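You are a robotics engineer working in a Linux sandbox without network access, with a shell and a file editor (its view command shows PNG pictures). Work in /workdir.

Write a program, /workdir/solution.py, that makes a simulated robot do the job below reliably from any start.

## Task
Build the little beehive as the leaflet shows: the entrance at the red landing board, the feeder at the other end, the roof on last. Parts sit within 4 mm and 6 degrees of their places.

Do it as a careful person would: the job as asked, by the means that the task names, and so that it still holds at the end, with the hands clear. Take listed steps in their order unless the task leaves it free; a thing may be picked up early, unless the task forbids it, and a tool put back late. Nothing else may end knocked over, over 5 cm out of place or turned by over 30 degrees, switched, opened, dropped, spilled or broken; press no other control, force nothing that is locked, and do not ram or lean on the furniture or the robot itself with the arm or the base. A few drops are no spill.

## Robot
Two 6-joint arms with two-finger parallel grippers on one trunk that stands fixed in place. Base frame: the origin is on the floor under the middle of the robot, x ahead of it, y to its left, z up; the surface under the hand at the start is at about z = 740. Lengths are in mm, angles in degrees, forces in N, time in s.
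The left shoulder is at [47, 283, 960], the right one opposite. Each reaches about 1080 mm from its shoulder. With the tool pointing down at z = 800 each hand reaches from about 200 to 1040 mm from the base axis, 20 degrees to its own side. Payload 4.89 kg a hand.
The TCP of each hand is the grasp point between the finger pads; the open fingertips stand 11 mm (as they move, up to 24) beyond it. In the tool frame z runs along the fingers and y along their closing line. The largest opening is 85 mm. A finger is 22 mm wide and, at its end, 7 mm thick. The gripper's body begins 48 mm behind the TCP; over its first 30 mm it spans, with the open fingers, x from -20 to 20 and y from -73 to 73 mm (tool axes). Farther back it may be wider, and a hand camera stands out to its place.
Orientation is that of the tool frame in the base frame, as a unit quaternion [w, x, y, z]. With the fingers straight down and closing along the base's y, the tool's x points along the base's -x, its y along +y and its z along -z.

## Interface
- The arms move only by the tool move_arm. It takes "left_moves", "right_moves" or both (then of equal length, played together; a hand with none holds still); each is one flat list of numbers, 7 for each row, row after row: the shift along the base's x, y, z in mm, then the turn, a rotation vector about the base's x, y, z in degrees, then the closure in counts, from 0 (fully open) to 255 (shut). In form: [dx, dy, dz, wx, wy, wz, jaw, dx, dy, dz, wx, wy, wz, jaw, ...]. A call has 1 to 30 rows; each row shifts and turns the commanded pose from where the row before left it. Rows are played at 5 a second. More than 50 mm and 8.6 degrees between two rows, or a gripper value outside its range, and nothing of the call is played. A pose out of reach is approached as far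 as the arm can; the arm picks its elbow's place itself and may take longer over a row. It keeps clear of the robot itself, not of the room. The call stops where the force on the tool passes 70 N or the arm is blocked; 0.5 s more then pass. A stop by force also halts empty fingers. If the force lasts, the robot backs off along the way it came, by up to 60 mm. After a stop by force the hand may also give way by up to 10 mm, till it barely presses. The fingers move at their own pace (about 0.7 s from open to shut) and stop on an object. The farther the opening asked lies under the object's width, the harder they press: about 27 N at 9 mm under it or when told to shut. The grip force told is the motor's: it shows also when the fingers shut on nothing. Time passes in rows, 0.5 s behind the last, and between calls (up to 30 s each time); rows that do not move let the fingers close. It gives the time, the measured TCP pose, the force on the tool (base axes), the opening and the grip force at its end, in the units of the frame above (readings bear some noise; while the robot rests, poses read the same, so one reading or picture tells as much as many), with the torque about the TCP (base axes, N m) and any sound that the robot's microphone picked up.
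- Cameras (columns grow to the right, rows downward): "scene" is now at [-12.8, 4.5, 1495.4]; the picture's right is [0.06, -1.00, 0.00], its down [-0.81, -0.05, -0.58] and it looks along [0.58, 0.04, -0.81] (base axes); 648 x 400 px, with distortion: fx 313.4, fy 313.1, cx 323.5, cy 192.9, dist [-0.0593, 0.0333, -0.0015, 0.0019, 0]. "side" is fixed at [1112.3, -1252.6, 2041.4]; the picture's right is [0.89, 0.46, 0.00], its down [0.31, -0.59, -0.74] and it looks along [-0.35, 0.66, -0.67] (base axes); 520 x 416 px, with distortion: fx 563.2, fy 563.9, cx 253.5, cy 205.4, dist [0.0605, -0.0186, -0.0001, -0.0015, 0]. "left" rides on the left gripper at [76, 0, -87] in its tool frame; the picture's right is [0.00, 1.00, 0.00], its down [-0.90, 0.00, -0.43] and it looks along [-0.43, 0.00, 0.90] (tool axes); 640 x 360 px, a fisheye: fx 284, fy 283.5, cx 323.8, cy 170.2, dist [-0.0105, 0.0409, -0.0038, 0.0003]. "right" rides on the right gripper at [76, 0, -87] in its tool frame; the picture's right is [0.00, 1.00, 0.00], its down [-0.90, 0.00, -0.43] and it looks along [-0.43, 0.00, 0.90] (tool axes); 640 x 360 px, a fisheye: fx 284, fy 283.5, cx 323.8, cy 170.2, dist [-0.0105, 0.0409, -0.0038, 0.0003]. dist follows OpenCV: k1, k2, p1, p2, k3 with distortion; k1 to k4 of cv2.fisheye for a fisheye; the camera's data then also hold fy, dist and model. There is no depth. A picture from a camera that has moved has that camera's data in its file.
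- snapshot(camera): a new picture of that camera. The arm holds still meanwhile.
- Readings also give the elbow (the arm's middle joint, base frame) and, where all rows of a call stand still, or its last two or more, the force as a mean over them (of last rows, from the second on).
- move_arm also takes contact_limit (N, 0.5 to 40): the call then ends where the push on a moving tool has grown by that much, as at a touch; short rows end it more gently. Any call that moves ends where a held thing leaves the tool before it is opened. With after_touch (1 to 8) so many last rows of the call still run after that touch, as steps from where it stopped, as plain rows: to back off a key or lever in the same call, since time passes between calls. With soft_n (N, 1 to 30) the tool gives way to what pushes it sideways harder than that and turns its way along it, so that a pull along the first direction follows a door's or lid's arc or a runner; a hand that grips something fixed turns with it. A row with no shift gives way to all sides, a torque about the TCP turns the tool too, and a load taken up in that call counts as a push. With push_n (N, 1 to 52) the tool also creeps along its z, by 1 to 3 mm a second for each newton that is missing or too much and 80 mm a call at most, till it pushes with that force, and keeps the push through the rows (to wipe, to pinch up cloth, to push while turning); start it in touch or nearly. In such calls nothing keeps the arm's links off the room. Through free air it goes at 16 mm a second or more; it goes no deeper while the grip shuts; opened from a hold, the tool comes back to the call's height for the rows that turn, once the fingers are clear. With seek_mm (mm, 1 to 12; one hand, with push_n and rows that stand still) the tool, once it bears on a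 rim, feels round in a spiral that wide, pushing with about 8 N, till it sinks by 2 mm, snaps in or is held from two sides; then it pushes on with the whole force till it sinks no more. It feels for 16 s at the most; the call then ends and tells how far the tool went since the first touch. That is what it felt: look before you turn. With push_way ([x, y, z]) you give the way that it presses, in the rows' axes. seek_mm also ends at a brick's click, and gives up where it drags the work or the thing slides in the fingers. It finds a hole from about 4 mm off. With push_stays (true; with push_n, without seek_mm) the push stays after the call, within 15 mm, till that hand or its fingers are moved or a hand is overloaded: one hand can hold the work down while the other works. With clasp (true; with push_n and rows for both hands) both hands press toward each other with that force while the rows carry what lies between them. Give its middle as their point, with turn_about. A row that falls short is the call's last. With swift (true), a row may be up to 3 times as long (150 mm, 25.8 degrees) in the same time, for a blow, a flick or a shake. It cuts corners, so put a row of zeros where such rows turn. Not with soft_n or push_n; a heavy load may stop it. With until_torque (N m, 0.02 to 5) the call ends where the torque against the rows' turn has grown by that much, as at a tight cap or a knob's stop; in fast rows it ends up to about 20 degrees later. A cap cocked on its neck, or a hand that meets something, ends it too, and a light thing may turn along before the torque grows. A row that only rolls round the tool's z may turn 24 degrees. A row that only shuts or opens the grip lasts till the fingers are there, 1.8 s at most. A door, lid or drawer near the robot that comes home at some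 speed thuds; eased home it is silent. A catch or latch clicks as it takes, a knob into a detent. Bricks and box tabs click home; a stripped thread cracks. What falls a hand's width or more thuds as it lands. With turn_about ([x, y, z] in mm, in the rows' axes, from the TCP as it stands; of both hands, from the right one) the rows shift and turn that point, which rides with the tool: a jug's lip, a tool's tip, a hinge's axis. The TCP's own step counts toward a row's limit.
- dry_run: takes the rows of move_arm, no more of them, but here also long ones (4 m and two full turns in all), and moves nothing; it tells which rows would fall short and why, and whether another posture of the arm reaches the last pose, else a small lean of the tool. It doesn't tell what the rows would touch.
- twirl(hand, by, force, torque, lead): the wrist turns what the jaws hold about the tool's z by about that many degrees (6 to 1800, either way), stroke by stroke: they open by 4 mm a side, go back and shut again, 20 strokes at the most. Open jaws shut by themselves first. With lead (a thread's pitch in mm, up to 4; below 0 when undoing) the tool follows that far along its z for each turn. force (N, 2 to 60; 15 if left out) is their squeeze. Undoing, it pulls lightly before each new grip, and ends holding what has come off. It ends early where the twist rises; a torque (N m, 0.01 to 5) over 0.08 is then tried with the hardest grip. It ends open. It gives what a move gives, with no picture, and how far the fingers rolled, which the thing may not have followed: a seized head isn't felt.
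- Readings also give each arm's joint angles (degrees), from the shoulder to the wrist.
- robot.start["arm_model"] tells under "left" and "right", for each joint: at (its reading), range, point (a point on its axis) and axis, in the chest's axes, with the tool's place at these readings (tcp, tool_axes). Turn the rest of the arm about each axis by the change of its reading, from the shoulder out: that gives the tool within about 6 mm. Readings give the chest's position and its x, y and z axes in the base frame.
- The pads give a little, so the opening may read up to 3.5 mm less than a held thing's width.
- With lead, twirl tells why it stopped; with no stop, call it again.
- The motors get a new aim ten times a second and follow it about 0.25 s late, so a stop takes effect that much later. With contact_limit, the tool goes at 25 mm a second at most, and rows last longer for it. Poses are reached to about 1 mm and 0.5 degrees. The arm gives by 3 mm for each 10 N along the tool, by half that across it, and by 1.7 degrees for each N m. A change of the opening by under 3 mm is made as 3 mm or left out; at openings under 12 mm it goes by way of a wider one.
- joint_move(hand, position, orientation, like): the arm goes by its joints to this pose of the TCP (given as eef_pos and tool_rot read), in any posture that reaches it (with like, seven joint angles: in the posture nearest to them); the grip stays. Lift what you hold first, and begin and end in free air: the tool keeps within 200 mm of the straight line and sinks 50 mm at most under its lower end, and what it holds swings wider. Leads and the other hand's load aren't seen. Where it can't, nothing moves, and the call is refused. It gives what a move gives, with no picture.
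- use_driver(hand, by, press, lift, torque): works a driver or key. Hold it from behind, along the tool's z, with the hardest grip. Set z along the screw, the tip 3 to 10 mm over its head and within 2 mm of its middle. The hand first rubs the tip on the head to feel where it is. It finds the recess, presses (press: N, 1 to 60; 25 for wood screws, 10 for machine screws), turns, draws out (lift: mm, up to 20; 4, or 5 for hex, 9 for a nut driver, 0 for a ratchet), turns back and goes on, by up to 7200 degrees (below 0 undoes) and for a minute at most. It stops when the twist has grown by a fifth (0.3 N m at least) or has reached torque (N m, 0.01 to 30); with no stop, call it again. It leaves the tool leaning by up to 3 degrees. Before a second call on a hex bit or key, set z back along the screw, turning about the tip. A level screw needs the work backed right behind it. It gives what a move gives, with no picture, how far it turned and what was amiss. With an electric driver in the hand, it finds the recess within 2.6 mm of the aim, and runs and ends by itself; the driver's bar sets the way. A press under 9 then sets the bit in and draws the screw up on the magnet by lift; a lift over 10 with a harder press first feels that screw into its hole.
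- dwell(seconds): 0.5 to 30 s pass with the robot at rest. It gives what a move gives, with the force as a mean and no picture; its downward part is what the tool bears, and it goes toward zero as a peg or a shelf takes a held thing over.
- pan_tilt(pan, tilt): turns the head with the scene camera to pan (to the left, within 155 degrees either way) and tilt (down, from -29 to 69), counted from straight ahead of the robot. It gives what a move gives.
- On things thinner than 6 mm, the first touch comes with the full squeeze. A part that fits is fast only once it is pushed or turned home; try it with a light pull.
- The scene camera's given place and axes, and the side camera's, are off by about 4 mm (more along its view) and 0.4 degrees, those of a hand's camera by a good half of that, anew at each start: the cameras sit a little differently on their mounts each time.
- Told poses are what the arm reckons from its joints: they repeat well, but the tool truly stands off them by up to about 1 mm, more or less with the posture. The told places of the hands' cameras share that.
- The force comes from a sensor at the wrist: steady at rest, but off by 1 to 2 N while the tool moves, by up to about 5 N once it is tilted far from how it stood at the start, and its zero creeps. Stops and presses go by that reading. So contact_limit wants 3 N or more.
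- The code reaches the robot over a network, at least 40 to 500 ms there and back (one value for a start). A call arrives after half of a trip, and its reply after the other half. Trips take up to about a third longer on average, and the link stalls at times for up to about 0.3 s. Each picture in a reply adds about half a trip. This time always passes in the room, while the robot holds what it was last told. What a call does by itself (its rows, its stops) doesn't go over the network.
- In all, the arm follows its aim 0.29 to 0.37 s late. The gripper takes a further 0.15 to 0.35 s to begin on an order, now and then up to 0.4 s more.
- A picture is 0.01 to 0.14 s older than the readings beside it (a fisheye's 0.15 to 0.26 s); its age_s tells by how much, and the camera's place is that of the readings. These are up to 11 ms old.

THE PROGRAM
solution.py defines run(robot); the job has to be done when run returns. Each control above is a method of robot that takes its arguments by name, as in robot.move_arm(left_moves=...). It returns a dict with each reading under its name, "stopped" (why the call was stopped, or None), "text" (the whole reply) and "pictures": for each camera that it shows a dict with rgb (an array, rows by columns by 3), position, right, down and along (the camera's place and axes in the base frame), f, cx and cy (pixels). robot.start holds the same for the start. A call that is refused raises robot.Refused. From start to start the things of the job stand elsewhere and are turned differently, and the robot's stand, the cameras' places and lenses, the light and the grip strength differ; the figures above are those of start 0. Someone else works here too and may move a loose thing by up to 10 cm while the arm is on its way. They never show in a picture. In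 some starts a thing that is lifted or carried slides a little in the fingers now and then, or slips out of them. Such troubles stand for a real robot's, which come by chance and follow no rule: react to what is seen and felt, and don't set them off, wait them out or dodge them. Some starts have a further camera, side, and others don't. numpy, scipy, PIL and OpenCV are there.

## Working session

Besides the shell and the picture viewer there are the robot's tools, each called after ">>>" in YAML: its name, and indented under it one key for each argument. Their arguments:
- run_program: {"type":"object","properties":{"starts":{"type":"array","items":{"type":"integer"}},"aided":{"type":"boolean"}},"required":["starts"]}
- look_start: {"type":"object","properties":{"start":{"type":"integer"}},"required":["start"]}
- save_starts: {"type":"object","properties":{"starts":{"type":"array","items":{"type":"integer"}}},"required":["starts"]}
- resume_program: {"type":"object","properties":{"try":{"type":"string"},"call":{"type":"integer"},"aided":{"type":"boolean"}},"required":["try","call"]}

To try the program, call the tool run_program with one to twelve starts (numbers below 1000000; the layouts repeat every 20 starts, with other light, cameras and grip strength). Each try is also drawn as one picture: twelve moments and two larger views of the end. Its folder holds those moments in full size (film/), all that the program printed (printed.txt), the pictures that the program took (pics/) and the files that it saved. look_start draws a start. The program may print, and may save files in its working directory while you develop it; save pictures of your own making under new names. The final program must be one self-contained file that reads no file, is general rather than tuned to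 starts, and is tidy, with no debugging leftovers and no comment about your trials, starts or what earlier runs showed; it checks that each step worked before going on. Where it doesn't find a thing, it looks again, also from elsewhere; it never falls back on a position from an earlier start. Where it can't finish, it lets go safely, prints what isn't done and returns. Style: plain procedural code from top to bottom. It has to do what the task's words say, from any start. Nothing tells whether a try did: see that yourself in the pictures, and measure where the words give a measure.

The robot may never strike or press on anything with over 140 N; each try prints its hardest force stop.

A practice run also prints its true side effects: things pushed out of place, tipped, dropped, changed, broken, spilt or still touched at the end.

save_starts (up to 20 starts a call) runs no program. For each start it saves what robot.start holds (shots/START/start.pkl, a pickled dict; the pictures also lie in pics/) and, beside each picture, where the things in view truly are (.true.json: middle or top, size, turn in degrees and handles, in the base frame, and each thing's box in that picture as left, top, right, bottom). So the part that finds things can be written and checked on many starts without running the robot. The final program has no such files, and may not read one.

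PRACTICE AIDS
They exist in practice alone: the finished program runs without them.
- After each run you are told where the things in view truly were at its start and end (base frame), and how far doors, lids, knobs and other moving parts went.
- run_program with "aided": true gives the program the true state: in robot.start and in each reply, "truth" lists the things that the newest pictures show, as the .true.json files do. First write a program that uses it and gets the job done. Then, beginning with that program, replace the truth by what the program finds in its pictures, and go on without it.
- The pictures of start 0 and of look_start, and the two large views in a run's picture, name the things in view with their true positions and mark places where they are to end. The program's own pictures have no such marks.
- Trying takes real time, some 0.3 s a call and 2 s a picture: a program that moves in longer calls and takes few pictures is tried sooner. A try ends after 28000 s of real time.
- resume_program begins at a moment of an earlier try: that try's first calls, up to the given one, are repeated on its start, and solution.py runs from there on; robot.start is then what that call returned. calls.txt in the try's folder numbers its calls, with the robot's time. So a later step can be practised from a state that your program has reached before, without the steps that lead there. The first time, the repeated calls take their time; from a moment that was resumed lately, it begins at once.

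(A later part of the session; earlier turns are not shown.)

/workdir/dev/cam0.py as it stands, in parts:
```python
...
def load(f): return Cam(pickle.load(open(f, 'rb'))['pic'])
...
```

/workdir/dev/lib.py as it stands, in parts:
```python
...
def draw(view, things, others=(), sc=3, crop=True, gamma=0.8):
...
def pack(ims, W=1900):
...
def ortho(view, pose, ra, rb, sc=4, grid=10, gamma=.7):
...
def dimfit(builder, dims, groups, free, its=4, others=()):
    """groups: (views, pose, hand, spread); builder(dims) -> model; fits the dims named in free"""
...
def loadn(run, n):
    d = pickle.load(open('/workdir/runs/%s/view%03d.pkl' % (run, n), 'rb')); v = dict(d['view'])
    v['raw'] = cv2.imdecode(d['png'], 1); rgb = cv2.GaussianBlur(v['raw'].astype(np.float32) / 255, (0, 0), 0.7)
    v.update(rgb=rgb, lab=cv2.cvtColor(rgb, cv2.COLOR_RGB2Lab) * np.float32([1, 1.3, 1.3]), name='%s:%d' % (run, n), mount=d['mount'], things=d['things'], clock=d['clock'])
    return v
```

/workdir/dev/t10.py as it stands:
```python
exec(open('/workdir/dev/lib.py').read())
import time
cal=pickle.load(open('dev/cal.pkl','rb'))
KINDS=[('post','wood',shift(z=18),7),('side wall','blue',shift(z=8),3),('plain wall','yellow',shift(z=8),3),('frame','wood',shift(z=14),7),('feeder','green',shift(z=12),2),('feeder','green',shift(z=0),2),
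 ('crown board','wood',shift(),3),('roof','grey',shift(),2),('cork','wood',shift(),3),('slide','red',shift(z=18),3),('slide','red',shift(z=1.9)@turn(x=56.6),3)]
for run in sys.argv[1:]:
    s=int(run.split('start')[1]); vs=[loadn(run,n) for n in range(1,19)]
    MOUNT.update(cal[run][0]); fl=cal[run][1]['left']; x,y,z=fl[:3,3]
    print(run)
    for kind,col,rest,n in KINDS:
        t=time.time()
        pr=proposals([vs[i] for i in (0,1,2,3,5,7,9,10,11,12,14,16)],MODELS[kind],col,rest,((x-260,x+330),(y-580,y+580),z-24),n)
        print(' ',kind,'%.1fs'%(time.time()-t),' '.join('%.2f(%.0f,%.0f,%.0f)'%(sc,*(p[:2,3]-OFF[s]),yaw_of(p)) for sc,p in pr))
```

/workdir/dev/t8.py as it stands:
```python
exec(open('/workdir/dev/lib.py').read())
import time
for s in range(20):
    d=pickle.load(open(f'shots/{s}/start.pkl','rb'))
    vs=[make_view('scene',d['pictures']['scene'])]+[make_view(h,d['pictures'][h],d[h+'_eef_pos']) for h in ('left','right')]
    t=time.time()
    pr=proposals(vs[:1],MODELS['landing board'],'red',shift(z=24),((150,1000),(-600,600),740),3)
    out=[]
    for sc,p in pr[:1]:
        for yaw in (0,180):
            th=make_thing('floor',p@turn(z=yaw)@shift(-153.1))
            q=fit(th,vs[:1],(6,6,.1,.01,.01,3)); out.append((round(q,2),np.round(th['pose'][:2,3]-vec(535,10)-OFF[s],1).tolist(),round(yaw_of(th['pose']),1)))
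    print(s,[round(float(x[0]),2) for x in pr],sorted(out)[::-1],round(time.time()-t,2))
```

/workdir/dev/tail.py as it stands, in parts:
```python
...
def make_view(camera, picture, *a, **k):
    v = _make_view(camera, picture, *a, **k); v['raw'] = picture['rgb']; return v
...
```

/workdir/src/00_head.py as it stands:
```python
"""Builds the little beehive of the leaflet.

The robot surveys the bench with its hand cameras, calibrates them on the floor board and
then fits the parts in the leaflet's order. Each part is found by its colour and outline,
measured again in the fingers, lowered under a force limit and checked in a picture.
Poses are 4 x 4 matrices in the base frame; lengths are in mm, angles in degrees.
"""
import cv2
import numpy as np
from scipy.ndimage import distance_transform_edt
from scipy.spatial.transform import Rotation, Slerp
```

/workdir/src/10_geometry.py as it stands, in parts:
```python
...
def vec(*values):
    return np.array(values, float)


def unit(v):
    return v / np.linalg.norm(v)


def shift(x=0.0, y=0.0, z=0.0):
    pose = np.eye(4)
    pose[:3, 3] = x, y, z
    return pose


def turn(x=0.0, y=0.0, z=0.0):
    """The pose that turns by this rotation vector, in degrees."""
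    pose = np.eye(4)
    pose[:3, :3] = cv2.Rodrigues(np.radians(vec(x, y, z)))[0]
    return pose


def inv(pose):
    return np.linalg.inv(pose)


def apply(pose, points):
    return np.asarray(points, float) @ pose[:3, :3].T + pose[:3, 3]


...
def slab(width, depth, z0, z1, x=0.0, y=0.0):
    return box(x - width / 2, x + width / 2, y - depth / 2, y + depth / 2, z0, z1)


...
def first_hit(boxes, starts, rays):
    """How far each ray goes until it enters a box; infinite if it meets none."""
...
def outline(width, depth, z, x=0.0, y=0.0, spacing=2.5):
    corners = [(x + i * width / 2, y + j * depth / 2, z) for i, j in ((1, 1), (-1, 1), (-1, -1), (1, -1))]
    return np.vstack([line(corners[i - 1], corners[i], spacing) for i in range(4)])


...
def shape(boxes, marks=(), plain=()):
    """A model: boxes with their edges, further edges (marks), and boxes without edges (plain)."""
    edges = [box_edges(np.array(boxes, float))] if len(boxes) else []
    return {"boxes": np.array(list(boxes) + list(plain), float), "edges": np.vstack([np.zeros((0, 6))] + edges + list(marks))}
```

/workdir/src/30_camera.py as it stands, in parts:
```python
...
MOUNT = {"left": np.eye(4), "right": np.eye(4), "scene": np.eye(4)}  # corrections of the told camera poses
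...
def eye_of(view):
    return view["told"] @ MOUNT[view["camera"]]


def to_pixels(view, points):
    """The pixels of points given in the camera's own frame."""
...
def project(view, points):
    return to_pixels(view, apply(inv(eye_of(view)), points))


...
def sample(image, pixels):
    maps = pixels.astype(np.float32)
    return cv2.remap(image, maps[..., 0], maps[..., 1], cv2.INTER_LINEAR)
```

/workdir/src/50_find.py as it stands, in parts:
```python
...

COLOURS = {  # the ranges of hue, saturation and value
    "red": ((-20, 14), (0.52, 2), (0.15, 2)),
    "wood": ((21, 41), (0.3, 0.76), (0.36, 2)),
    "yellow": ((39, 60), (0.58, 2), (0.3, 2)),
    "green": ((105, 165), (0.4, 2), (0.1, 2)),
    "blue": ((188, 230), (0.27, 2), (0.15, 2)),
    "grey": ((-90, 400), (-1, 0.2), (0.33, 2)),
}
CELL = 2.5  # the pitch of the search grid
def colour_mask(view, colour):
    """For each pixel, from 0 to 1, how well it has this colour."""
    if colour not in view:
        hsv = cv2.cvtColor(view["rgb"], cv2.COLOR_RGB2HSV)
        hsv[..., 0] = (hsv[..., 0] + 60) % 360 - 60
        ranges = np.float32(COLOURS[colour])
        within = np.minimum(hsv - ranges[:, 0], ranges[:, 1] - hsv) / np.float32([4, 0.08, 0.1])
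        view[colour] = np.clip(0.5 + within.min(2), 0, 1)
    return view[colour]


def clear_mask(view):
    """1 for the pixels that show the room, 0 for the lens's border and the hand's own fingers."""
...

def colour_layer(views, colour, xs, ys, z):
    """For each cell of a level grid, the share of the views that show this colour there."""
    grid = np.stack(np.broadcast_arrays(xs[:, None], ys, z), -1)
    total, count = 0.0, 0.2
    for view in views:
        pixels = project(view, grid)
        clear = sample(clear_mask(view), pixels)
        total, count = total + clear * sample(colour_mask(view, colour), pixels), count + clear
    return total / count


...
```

```bash
cd /workdir; python - <<'E'
s=open('src/50_find.py').read()
head=s[:s.index('def colour_layer')]
head=head.replace('''"red": ((-20, 14), (0.52, 2), (0.15, 2)),
    "wood": ((21, 41), (0.3, 0.76), (0.36, 2)),
    "yellow": ((39, 60), (0.58, 2), (0.3, 2)),
    "green": ((105, 165), (0.4, 2), (0.1, 2)),
    "blue": ((188, 230), (0.27, 2), (0.15, 2)),
    "grey": ((-90, 400), (-1, 0.2), (0.33, 2)),''','''"red": [((-20, 14), (0.52, 2), (0.12, 2))],
    "wood": [((21, 42), (0.28, 0.76), (0.3, 2)), ((21, 62), (0.08, 0.5), (0.9, 2))],
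    "yellow": [((39, 62), (0.58, 2), (0.3, 2)), ((44, 64), (0.35, 2), (0.9, 2))],
    "green": [((105, 165), (0.38, 2), (0.08, 2))],
    "blue": [((180, 230), (0.24, 2), (0.12, 2))],
    "grey": [((-90, 400), (-1, 0.22), (0.3, 2))],''').replace('# the ranges of hue, saturation and value','# ranges of hue, saturation and value; a second range is for glaring light')
head=head.replace('''        ranges = np.float32(COLOURS[colour])
        within = np.minimum(hsv - ranges[:, 0], ranges[:, 1] - hsv) / np.float32([4, 0.08, 0.1])
        view[colour] = np.clip(0.5 + within.min(2), 0, 1)''','''        within = [np.minimum(hsv - r[:, 0], r[:, 1] - hsv) / np.float32([4, 0.08, 0.1]) for r in np.float32(COLOURS[colour])]
        view[colour] = np.clip(0.5 + np.min(within, 3).max(0), 0, 1)''')
tail='''def level_maps(views, colour, xs, ys, z):
    """Three maps of a level grid, as means over the views: the colour's share, and the edges' doubled direction."""
    grid = np.stack(np.broadcast_arrays(xs[:, None], ys, z), -1)
    total, count = np.zeros((3,) + grid.shape[:2], np.float32), 0.7
    for view in views:
        pixels = project(view, grid)
        clear = cv2.erode(sample(clear_mask(view), pixels), None)
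        lab = sample(view["lab"], pixels)
        dx, dy = (cv2.Sobel(lab, -1, *order, scale=0.25) for order in ((0, 1), (1, 0)))
        xx, yy, xy = (np.einsum("ijk,ijk->ij", a, b) for a, b in ((dx, dx), (dy, dy), (dx, dy)))
        weight = clear / (xx + yy + 8.0 ** 2)
        total += clear * sample(colour_mask(view, colour), pixels), weight * (yy - xx), weight * -2 * xy
        count = count + clear
    return total / count


def top_template(model, rest):
    """Points on the upper faces of a model in this resting pose, and samples of its upper edges."""
    size, up, rng = np.abs(model["boxes"]).max() * 1.5, rest[2, :3], np.random.default_rng(1)
    points = np.c_[rng.uniform(-size, size, (20000, 2)), np.full(20000, 500.0)]
    points[:, 2] -= first_hit(model["boxes"], apply(inv(rest), points), -up)
    lowest = points[:, 2].max() - 30
    edges = model["edges"][np.isinf(first_hit(model["boxes"] + vec(-0.5, 0.5), model["edges"][:, :3] + 2 * up, up))]
    edges = np.c_[apply(rest, edges[:, :3]), edges[:, 3:] @ rest[:3, :3].T]
    edges = edges[(edges[:, 2] > lowest) & (np.abs(edges[:, 5]) < 0.7)]
    return points[points[:, 2] > lowest][:40], rng.permutation(edges)[:80]


def proposals(views, model, colour, rest, area, count):
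    """The poses within the area, turned about z from the resting pose, that best suit the colour and the outline."""
    inner, edges = top_template(model, rest)
    points = np.vstack([inner, edges[:, :3]])
    radius = np.hypot(points[:, 0], points[:, 1]).max()
    border = int(radius / CELL) + 2
    xs, ys = (np.arange(low - border * CELL, high + border * CELL, CELL) for low, high in area[:2])
    levels, level = np.unique(np.round((points[:, 2] - points[:, 2].max()) / 6), return_inverse=True)
    maps = np.stack([level_maps(views, colour, xs, ys, area[2] + points[level == i, 2].mean()) for i in range(len(levels))], 1)
    stride = 1 if radius < 100 else 2
    likely = cv2.dilate((maps[0].max(0) > 0.45).astype(np.uint8), np.ones((7, 7)))
    i, j = border + stride * np.array(np.nonzero(likely[border:-border:stride, border:-border:stride]))
    shares, cosines, sines = maps.reshape(3, -1)
    yaws = np.arange(0, 360, min(10, 220 / radius))
    scores = np.zeros((len(yaws), len(i)))
    for row, yaw in zip(scores, yaws):
        cells = np.rint(apply(turn(z=yaw), points)[:, :2] / CELL).astype(int)
        cells = (level * len(xs) + cells[:, 0]) * len(ys) + cells[:, 1]
        share = shares[(i * len(ys) + j)[:, None] + cells[:len(inner)]].mean(1)
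        cells = (i * len(ys) + j)[share > 0.3, None] + cells[len(inner):]
        doubled = 2 * (np.arctan2(edges[:, 4], edges[:, 3]) + np.radians(yaw))
        row[share > 0.3] = share[share > 0.3] * (cosines[cells] @ np.cos(doubled) + sines[cells] @ np.sin(doubled)) / len(edges)
    best, found = scores.max(0), []
    while len(found) < count and len(best) and best.max() > 0.04:
        k = best.argmax()
        place = shift(xs[i[k]], ys[j[k]], area[2]) @ turn(z=yaws[scores[:, k].argmax()])
        found.append((best[k], place @ rest))
        local = apply(inv(place), np.c_[xs[i], ys[j], 0 * i])
        best[(np.abs(local[:, :2]) < np.abs(points[:, :2]).max(0) + 12).all(1)] = 0
    return found


'''
open('src/50_find.py','w').write(head+tail)
p='/workdir/src/00_head.py'; s=open(p).read()
s=s.replace("from scipy.ndimage import distance_transform_edt\n",""); open(p,'w').write(s)
E
python dev/t10.py 007_start1 008_start19 008_start9; python dev/t8.py | cut -c1-120 | head -8
```

```text
007_start1
  post 1.6s 0.48(370,73,-90) 0.48(370,15,-90) 0.47(370,130,-90) 0.44(370,-42,-90) 0.24(370,100,0) 0.17(370,-15,0) 0.16(357,-337,90)
  side wall 0.6s 0.29(610,320,90) 0.27(650,320,90) 0.10(630,285,-75)
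  plain wall 0.5s 0.46(567,248,90) 0.40(565,388,-90) 0.16(522,258,-90)
  frame 1.7s 0.70(600,-260,180) 0.69(600,-332,180) 0.68(600,-367,180) 0.67(600,-297,180) 0.62(600,-405,180) 0.32(332,-317,-92) 0.31(300,158,-89)
  feeder 0.3s 0.27(602,-225,180) 0.06(582,-200,174)
  feeder 0.2s 0.15(602,-237,180) 0.08(605,-212,-13)
  crown board 1.5s 0.50(395,-350,87) 0.18(545,-30,89) 0.09(590,-285,-88)
  roof 0.9s 0.19(395,355,-88) 0.09(815,-140,87)
  cork 0.9s 0.65(690,-60,-120) 0.25(760,28,180) 0.24(607,133,-20)
  slide 0.3s 0.08(410,-47,-87) 0.06(495,-132,-175) 0.05(532,-132,-175)
  slide 0.6s 0.24(595,-167,-177) 0.23(475,-167,178) 0.17(555,-167,-177)
008_start19
  post 1.3s 0.51(369,14,-90) 0.49(369,-43,-90) 0.48(369,72,-90) 0.46(369,129,-90) 0.21(367,102,0) 0.18(367,-288,180) 0.15(432,-283,-90)
  side wall 0.5s 0.30(609,319,90) 0.25(649,319,90) 0.12(629,349,72)
  plain wall 0.5s 0.54(564,387,90) 0.48(564,249,90) 0.17(547,392,-112)
  frame 1.4s 0.70(599,-296,0) 0.70(599,-368,180) 0.70(599,-261,0) 0.69(599,-333,0) 0.61(599,-403,180) 0.27(344,-321,88) 0.26(414,347,91)
  feeder 0.3s 0.21(694,-198,-92) 0.10(669,-168,110)
  feeder 0.2s 0.40(704,-208,-95) 0.13(682,-188,107)
  crown board 1.2s 0.49(414,-356,89) 0.18(544,-31,89) 0.09(594,-306,-85)
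  roof 0.9s 0.29(419,369,93) 0.10(834,54,89)
  cork 0.7s 0.57(339,-151,120) 0.21(607,132,-80) 0.20(462,134,70)
  slide 0.3s 0.21(369,-78,0) 0.06(489,-131,-175) 0.05(559,-128,9)
  slide 0.7s 0.24(474,-168,178) 0.24(594,-166,-177) 0.18(557,-168,-177)
008_start9
  post 1.5s 0.47(370,15,-90) 0.45(370,73,-90) 0.44(370,130,-90) 0.43(370,-42,-90) 0.19(370,100,0) 0.19(750,-45,-130) 0.18(382,-310,180)
  side wall 0.6s 0.24(610,320,90) 0.20(650,320,90) 0.10(630,285,-75)
  plain wall 0.5s 0.48(565,388,90) 0.45(565,248,90) 0.16(547,390,-112)
  frame 1.7s 0.67(600,-260,0) 0.66(600,-367,0) 0.66(600,-332,0) 0.66(600,-295,0) 0.62(600,-402,0) 0.33(360,-345,88) 0.22(425,-415,0)
  feeder 0.4s 0.29(602,-225,180) 0.08(567,-200,177)
  feeder 0.2s 0.18(602,-225,180) 0.07(595,-250,-159)
  crown board 1.4s 0.43(430,-380,-91) 0.19(545,-30,89) 0.09(595,-335,-81)
  roof 0.9s 0.33(425,415,81) 0.08(710,40,89)
  cork 1.0s 0.57(387,-200,120) 0.25(462,135,70) 0.25(607,135,-20)
  slide 0.3s 0.05(490,-132,-175) 0.05(560,-132,176)
  slide 0.7s 0.40(387,183,147) 0.24(475,-167,178) 0.24(595,-167,-177)
0 [0.25] [(0.56, [-6.4, 2.3], np.float64(-90.2)), (0.27, [-1.8, -303.6], np.float64(91.4))] 0.12
1 [0.25] [(0.66, [-5.0, 2.1], np.float64(-89.9)), (0.34, [-6.0, -304.5], np.float64(89.4))] 0.11
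2 [0.27, 0.04] [(0.68, [2.4, -2.3], np.float64(-89.2)), (0.31, [7.5, -309.2], np.float64(90.7))] 0.12
3 [0.28] [(0.72, [-0.3, 4.7], np.float64(-89.8)), (0.32, [1.1, -302.5], np.float64(90.1))] 0.13
4 [0.26] [(0.55, [-10.4, 3.5], np.float64(-90.3)), (0.3, [-13.1, -302.6], np.float64(89.2))] 0.13
5 [0.26] [(0.68, [8.3, 4.4], np.float64(-89.9)), (0.34, [7.0, -302.1], np.float64(90.0))] 0.13
6 [0.25] [(0.66, [-13.7, 9.9], np.float64(-90.1)), (0.34, [-13.0, -296.2], np.float64(90.7))] 0.12
7 [0.27] [(0.69, [-2.3, 1.4], np.float64(-89.9)), (0.31, [2.2, -305.6], np.float64(91.0))] 0.12
```

```bash
cd /workdir; cat > dev/t11.py <<'E'
exec(open('/workdir/dev/lib.py').read())
cal=pickle.load(open('dev/cal.pkl','rb'))
run='007_start1'; vs=[loadn(run,n) for n in range(1,19)]; MOUNT.update(cal[run][0])
def ray(v,px):
    # flipped-picture pixel -> ray
    px=vec(639-px[0],359-px[1]); from scipy.optimize import least_squares
    r=least_squares(lambda a: to_pixels(v,vec(a[0],a[1],1))-px,[0,0]).x
    E=eye_of(v); return E[:3,3],unit(E[:3,:3]@vec(*r,1))
def tri(*obs):
    A=np.zeros((3,3));b=np.zeros(3)
    for v,px in obs:
        o,d=ray(v,px);M=np.eye(3)-np.outer(d,d);A+=M;b+=M@o
    return np.linalg.solve(A,b)
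BL=tri((vs[2],(1589-1284,207)),(vs[10],(701-642,1283-1086)),(vs[11],(1466-1284,1291-1086)))
BR=tri((vs[10],(939-642,1304-1086)),(vs[11],(1732-1284,1304-1086)),(vs[2],(1812-1284,215)))
TL=tri((vs[10],(682-642,1135-1086)),(vs[1],(1157-642,38)))
print(BL,BR,np.linalg.norm(BL-BR),TL)
def leaf(d): return shape([], [outline(d['W'],d['H'],0,0,d['H']/2)], [slab(d['W'],d['H'],-1,0,0,d['H']/2)])
yaw=np.degrees(np.arctan2(*(BR-BL)[1::-1]))
dims=dict(W=np.linalg.norm(BL-BR),H=280)
th=dimfit(leaf,dims,[([vs[i] for i in (0,1,2,3,4,5,7,8,9,10,11)],shift(*(BL+BR)/2)@turn(z=yaw)@turn(x=66),None,(3,3,3,4,.1,1))],['W','H'],its=6)
cv2.imwrite('v/a.png',pack([draw(vs[i],th,sc=1,crop=False) for i in (1,2,10,11,4,8)],1930))
E
python dev/t11.py
```

```text
[721.64  62.66 826.46] [ 728.3  -349.55  750.32] 419.2336852190812 [ 886.1    40.08 1005.71]
{'W': '420.26+-0.15', 'H': '280.01+-1.50'}
  pose [730.32, -141.77, 788.32, 65.15, 2.19, -89.55]
```

View /workdir/v/a.png

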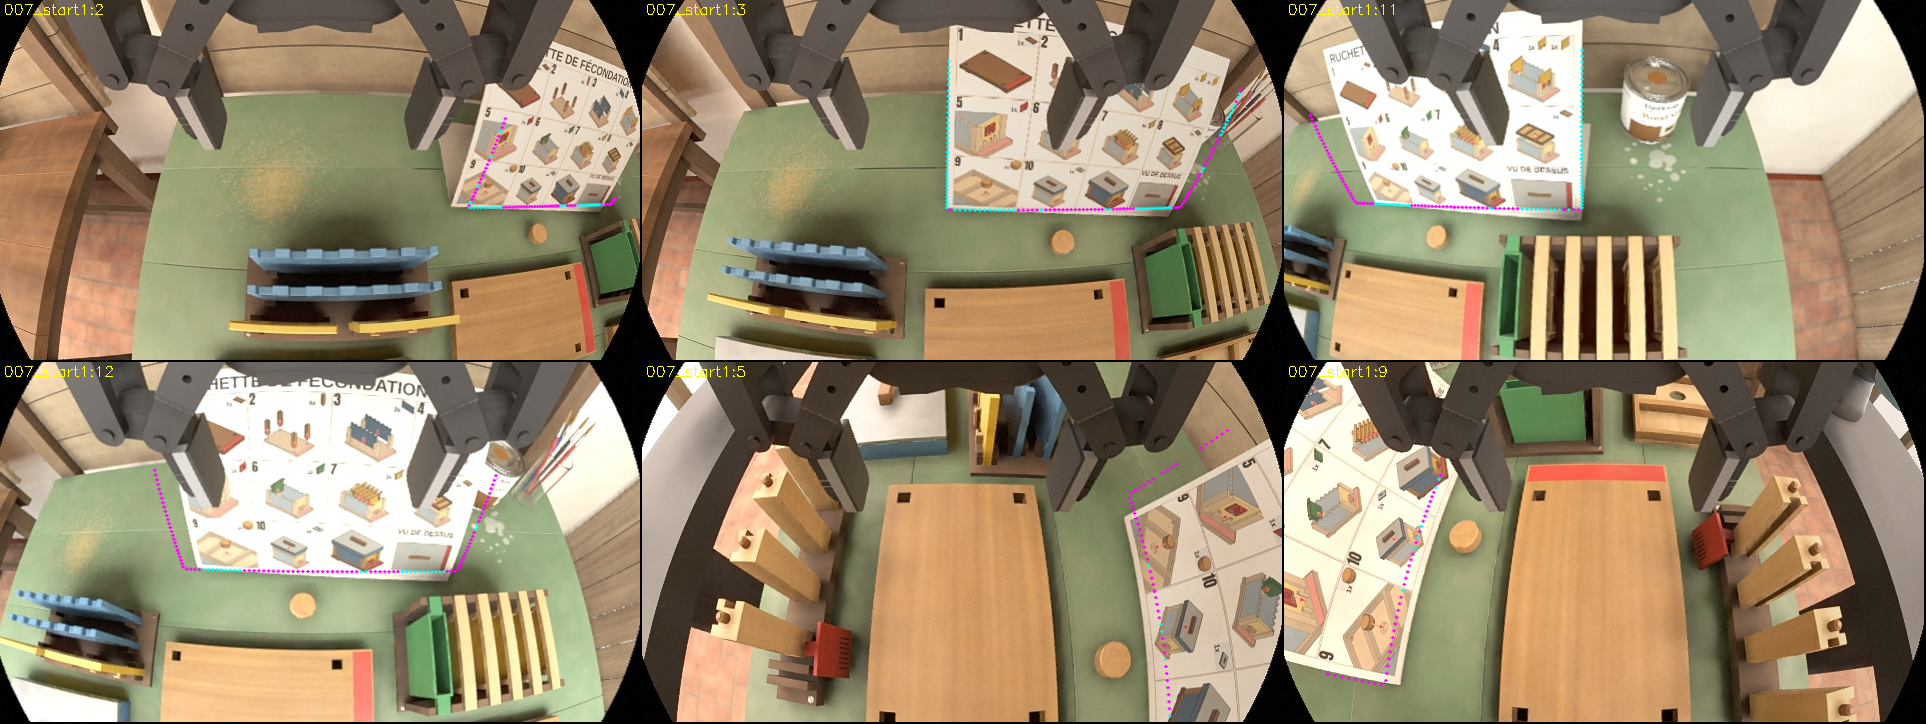

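```bash
cd /workdir; cat >> dev/lib.py <<'E'
def ray(v, px):
    px = vec(639-px[0], 359-px[1]); from scipy.optimize import least_squares
    r = least_squares(lambda a: to_pixels(v, vec(a[0], a[1], 1))-px, [0.01, 0.01]).x
    E = eye_of(v); return E[:3, 3], unit(E[:3, :3]@vec(*r, 1))
def onz(v, px, z=740):
    o, d = ray(v, px); return o+d*(z-o[2])/d[2]
def tri(*obs):
    A = np.zeros((3, 3)); b = np.zeros(3)
    for v, px in obs:
        o, d = ray(v, px); M = np.eye(3)-np.outer(d, d); A += M; b += M@o
    return np.linalg.solve(A, b)
E
cat > dev/t11.py <<'E'
exec(open('/workdir/dev/lib.py').read())
cal=pickle.load(open('dev/cal.pkl','rb'))
run='007_start1'; vs=[loadn(run,n) for n in range(1,19)]; MOUNT.update(cal[run][0])
for v,p in ((vs[1],(452,206)),(vs[2],(305,207)),(vs[10],(59,197)),(vs[11],(182,205)),(vs[10],(297,218)),(vs[11],(448,218)),(vs[2],(528,215))): print(onz(v,p))
BL=onz(vs[2],(305,207)); BR=onz(vs[10],(297,218))
def leaf(d): return shape([], [outline(d['W'],d['H'],0,0,d['H']/2)], [slab(d['W'],d['H'],-1,-.5,0,d['H']/2)])
yaw=np.degrees(np.arctan2(*(BR-BL)[1::-1]))
dims=dict(W=np.linalg.norm(BL-BR),H=300)
d=pickle.load(open('shots/1/start.pkl','rb')); sv=make_view('scene',d['pictures']['scene'])
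th=dimfit(leaf,dims,[([vs[i] for i in (0,1,2,3,4,5,7,8,9,10,11)]+[sv],shift(*(BL+BR)/2)@turn(z=yaw)@turn(x=62),None,(3,3,3,5,.1,1))],['W','H'],its=6)
cv2.imwrite('v/a.png',pack([draw(v,th,sc=1,crop=False) for v in (vs[1],vs[10],sv)],1940))
E
python dev/t11.py
```

```text
[754.25  64.25 740.  ]
[754.96  69.9  740.  ]
[762.86 185.17 740.  ]
[753.52 101.73 740.  ]
[ 733.17 -348.98  740.  ]
[ 730.87 -354.57  740.  ]
[ 731.72 -359.76  740.  ]
{'W': '421.27+-0.12', 'H': '297.02+-0.27'}
  pose [740.2, -139.37, 743.13, 60.16, 0.05, -93.23]
```

View /workdir/v/a.png

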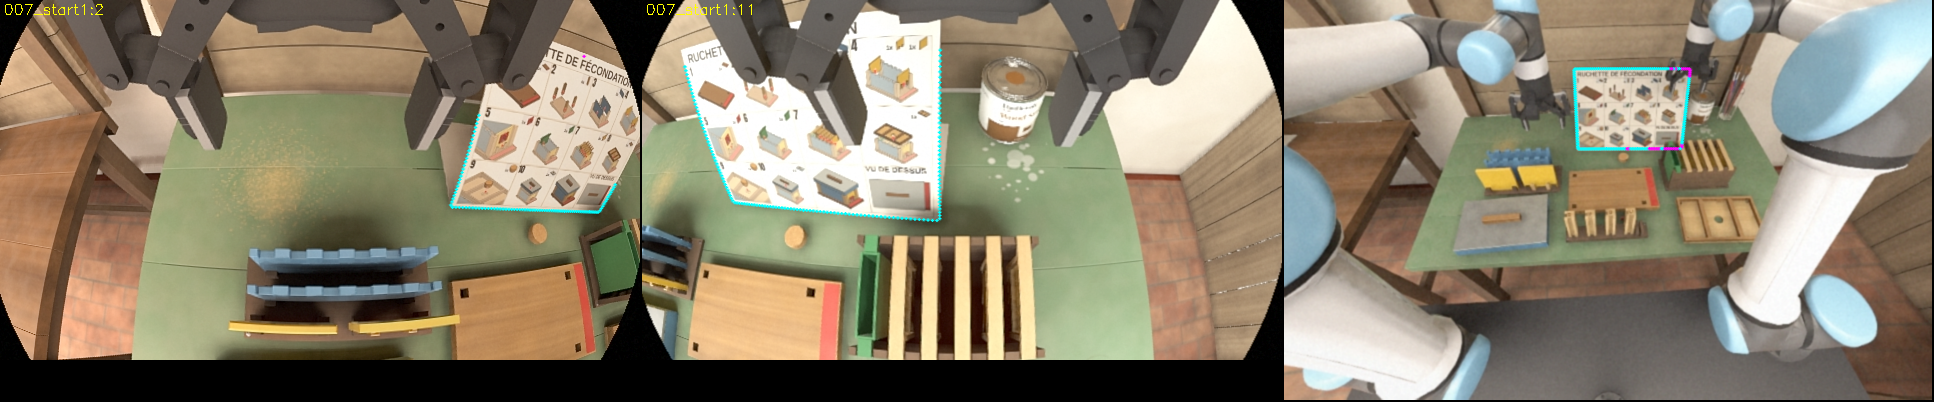

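```bash
cd /workdir; cat > dev/t12.py <<'E'
exec(open('/workdir/dev/lib.py').read())
cal=pickle.load(open('dev/cal.pkl','rb'))
run='008_start0'; vs=[loadn(run,n) for n in range(1,19)]; MOUNT.update(cal[run][0])
ims=[]
T=lambda z: shift(z=z)@turn(z=-90)   # a = -y, b = x
ims.append(ortho(vs[12],T(758),(-170,130),(330,410),3,10,.6))
ims.append(ortho(vs[12],T(778),(40,130),(330,410),3,10,.6))
ims.append(ortho(vs[10],T(846),(180,450),(510,695),3,10,.6))
ims.append(ortho(vs[1],T(748),(-470,-160),(520,700),2.5,10,.6))
ims.append(ortho(vs[9],shift(530)@turn(z=-90)@turn(x=90),(180,450),(730,860),3,10,.6))
cv2.imwrite('v/a.png',pack(ims,1940))
E
python dev/t12.py
```

```text
(no output)
```

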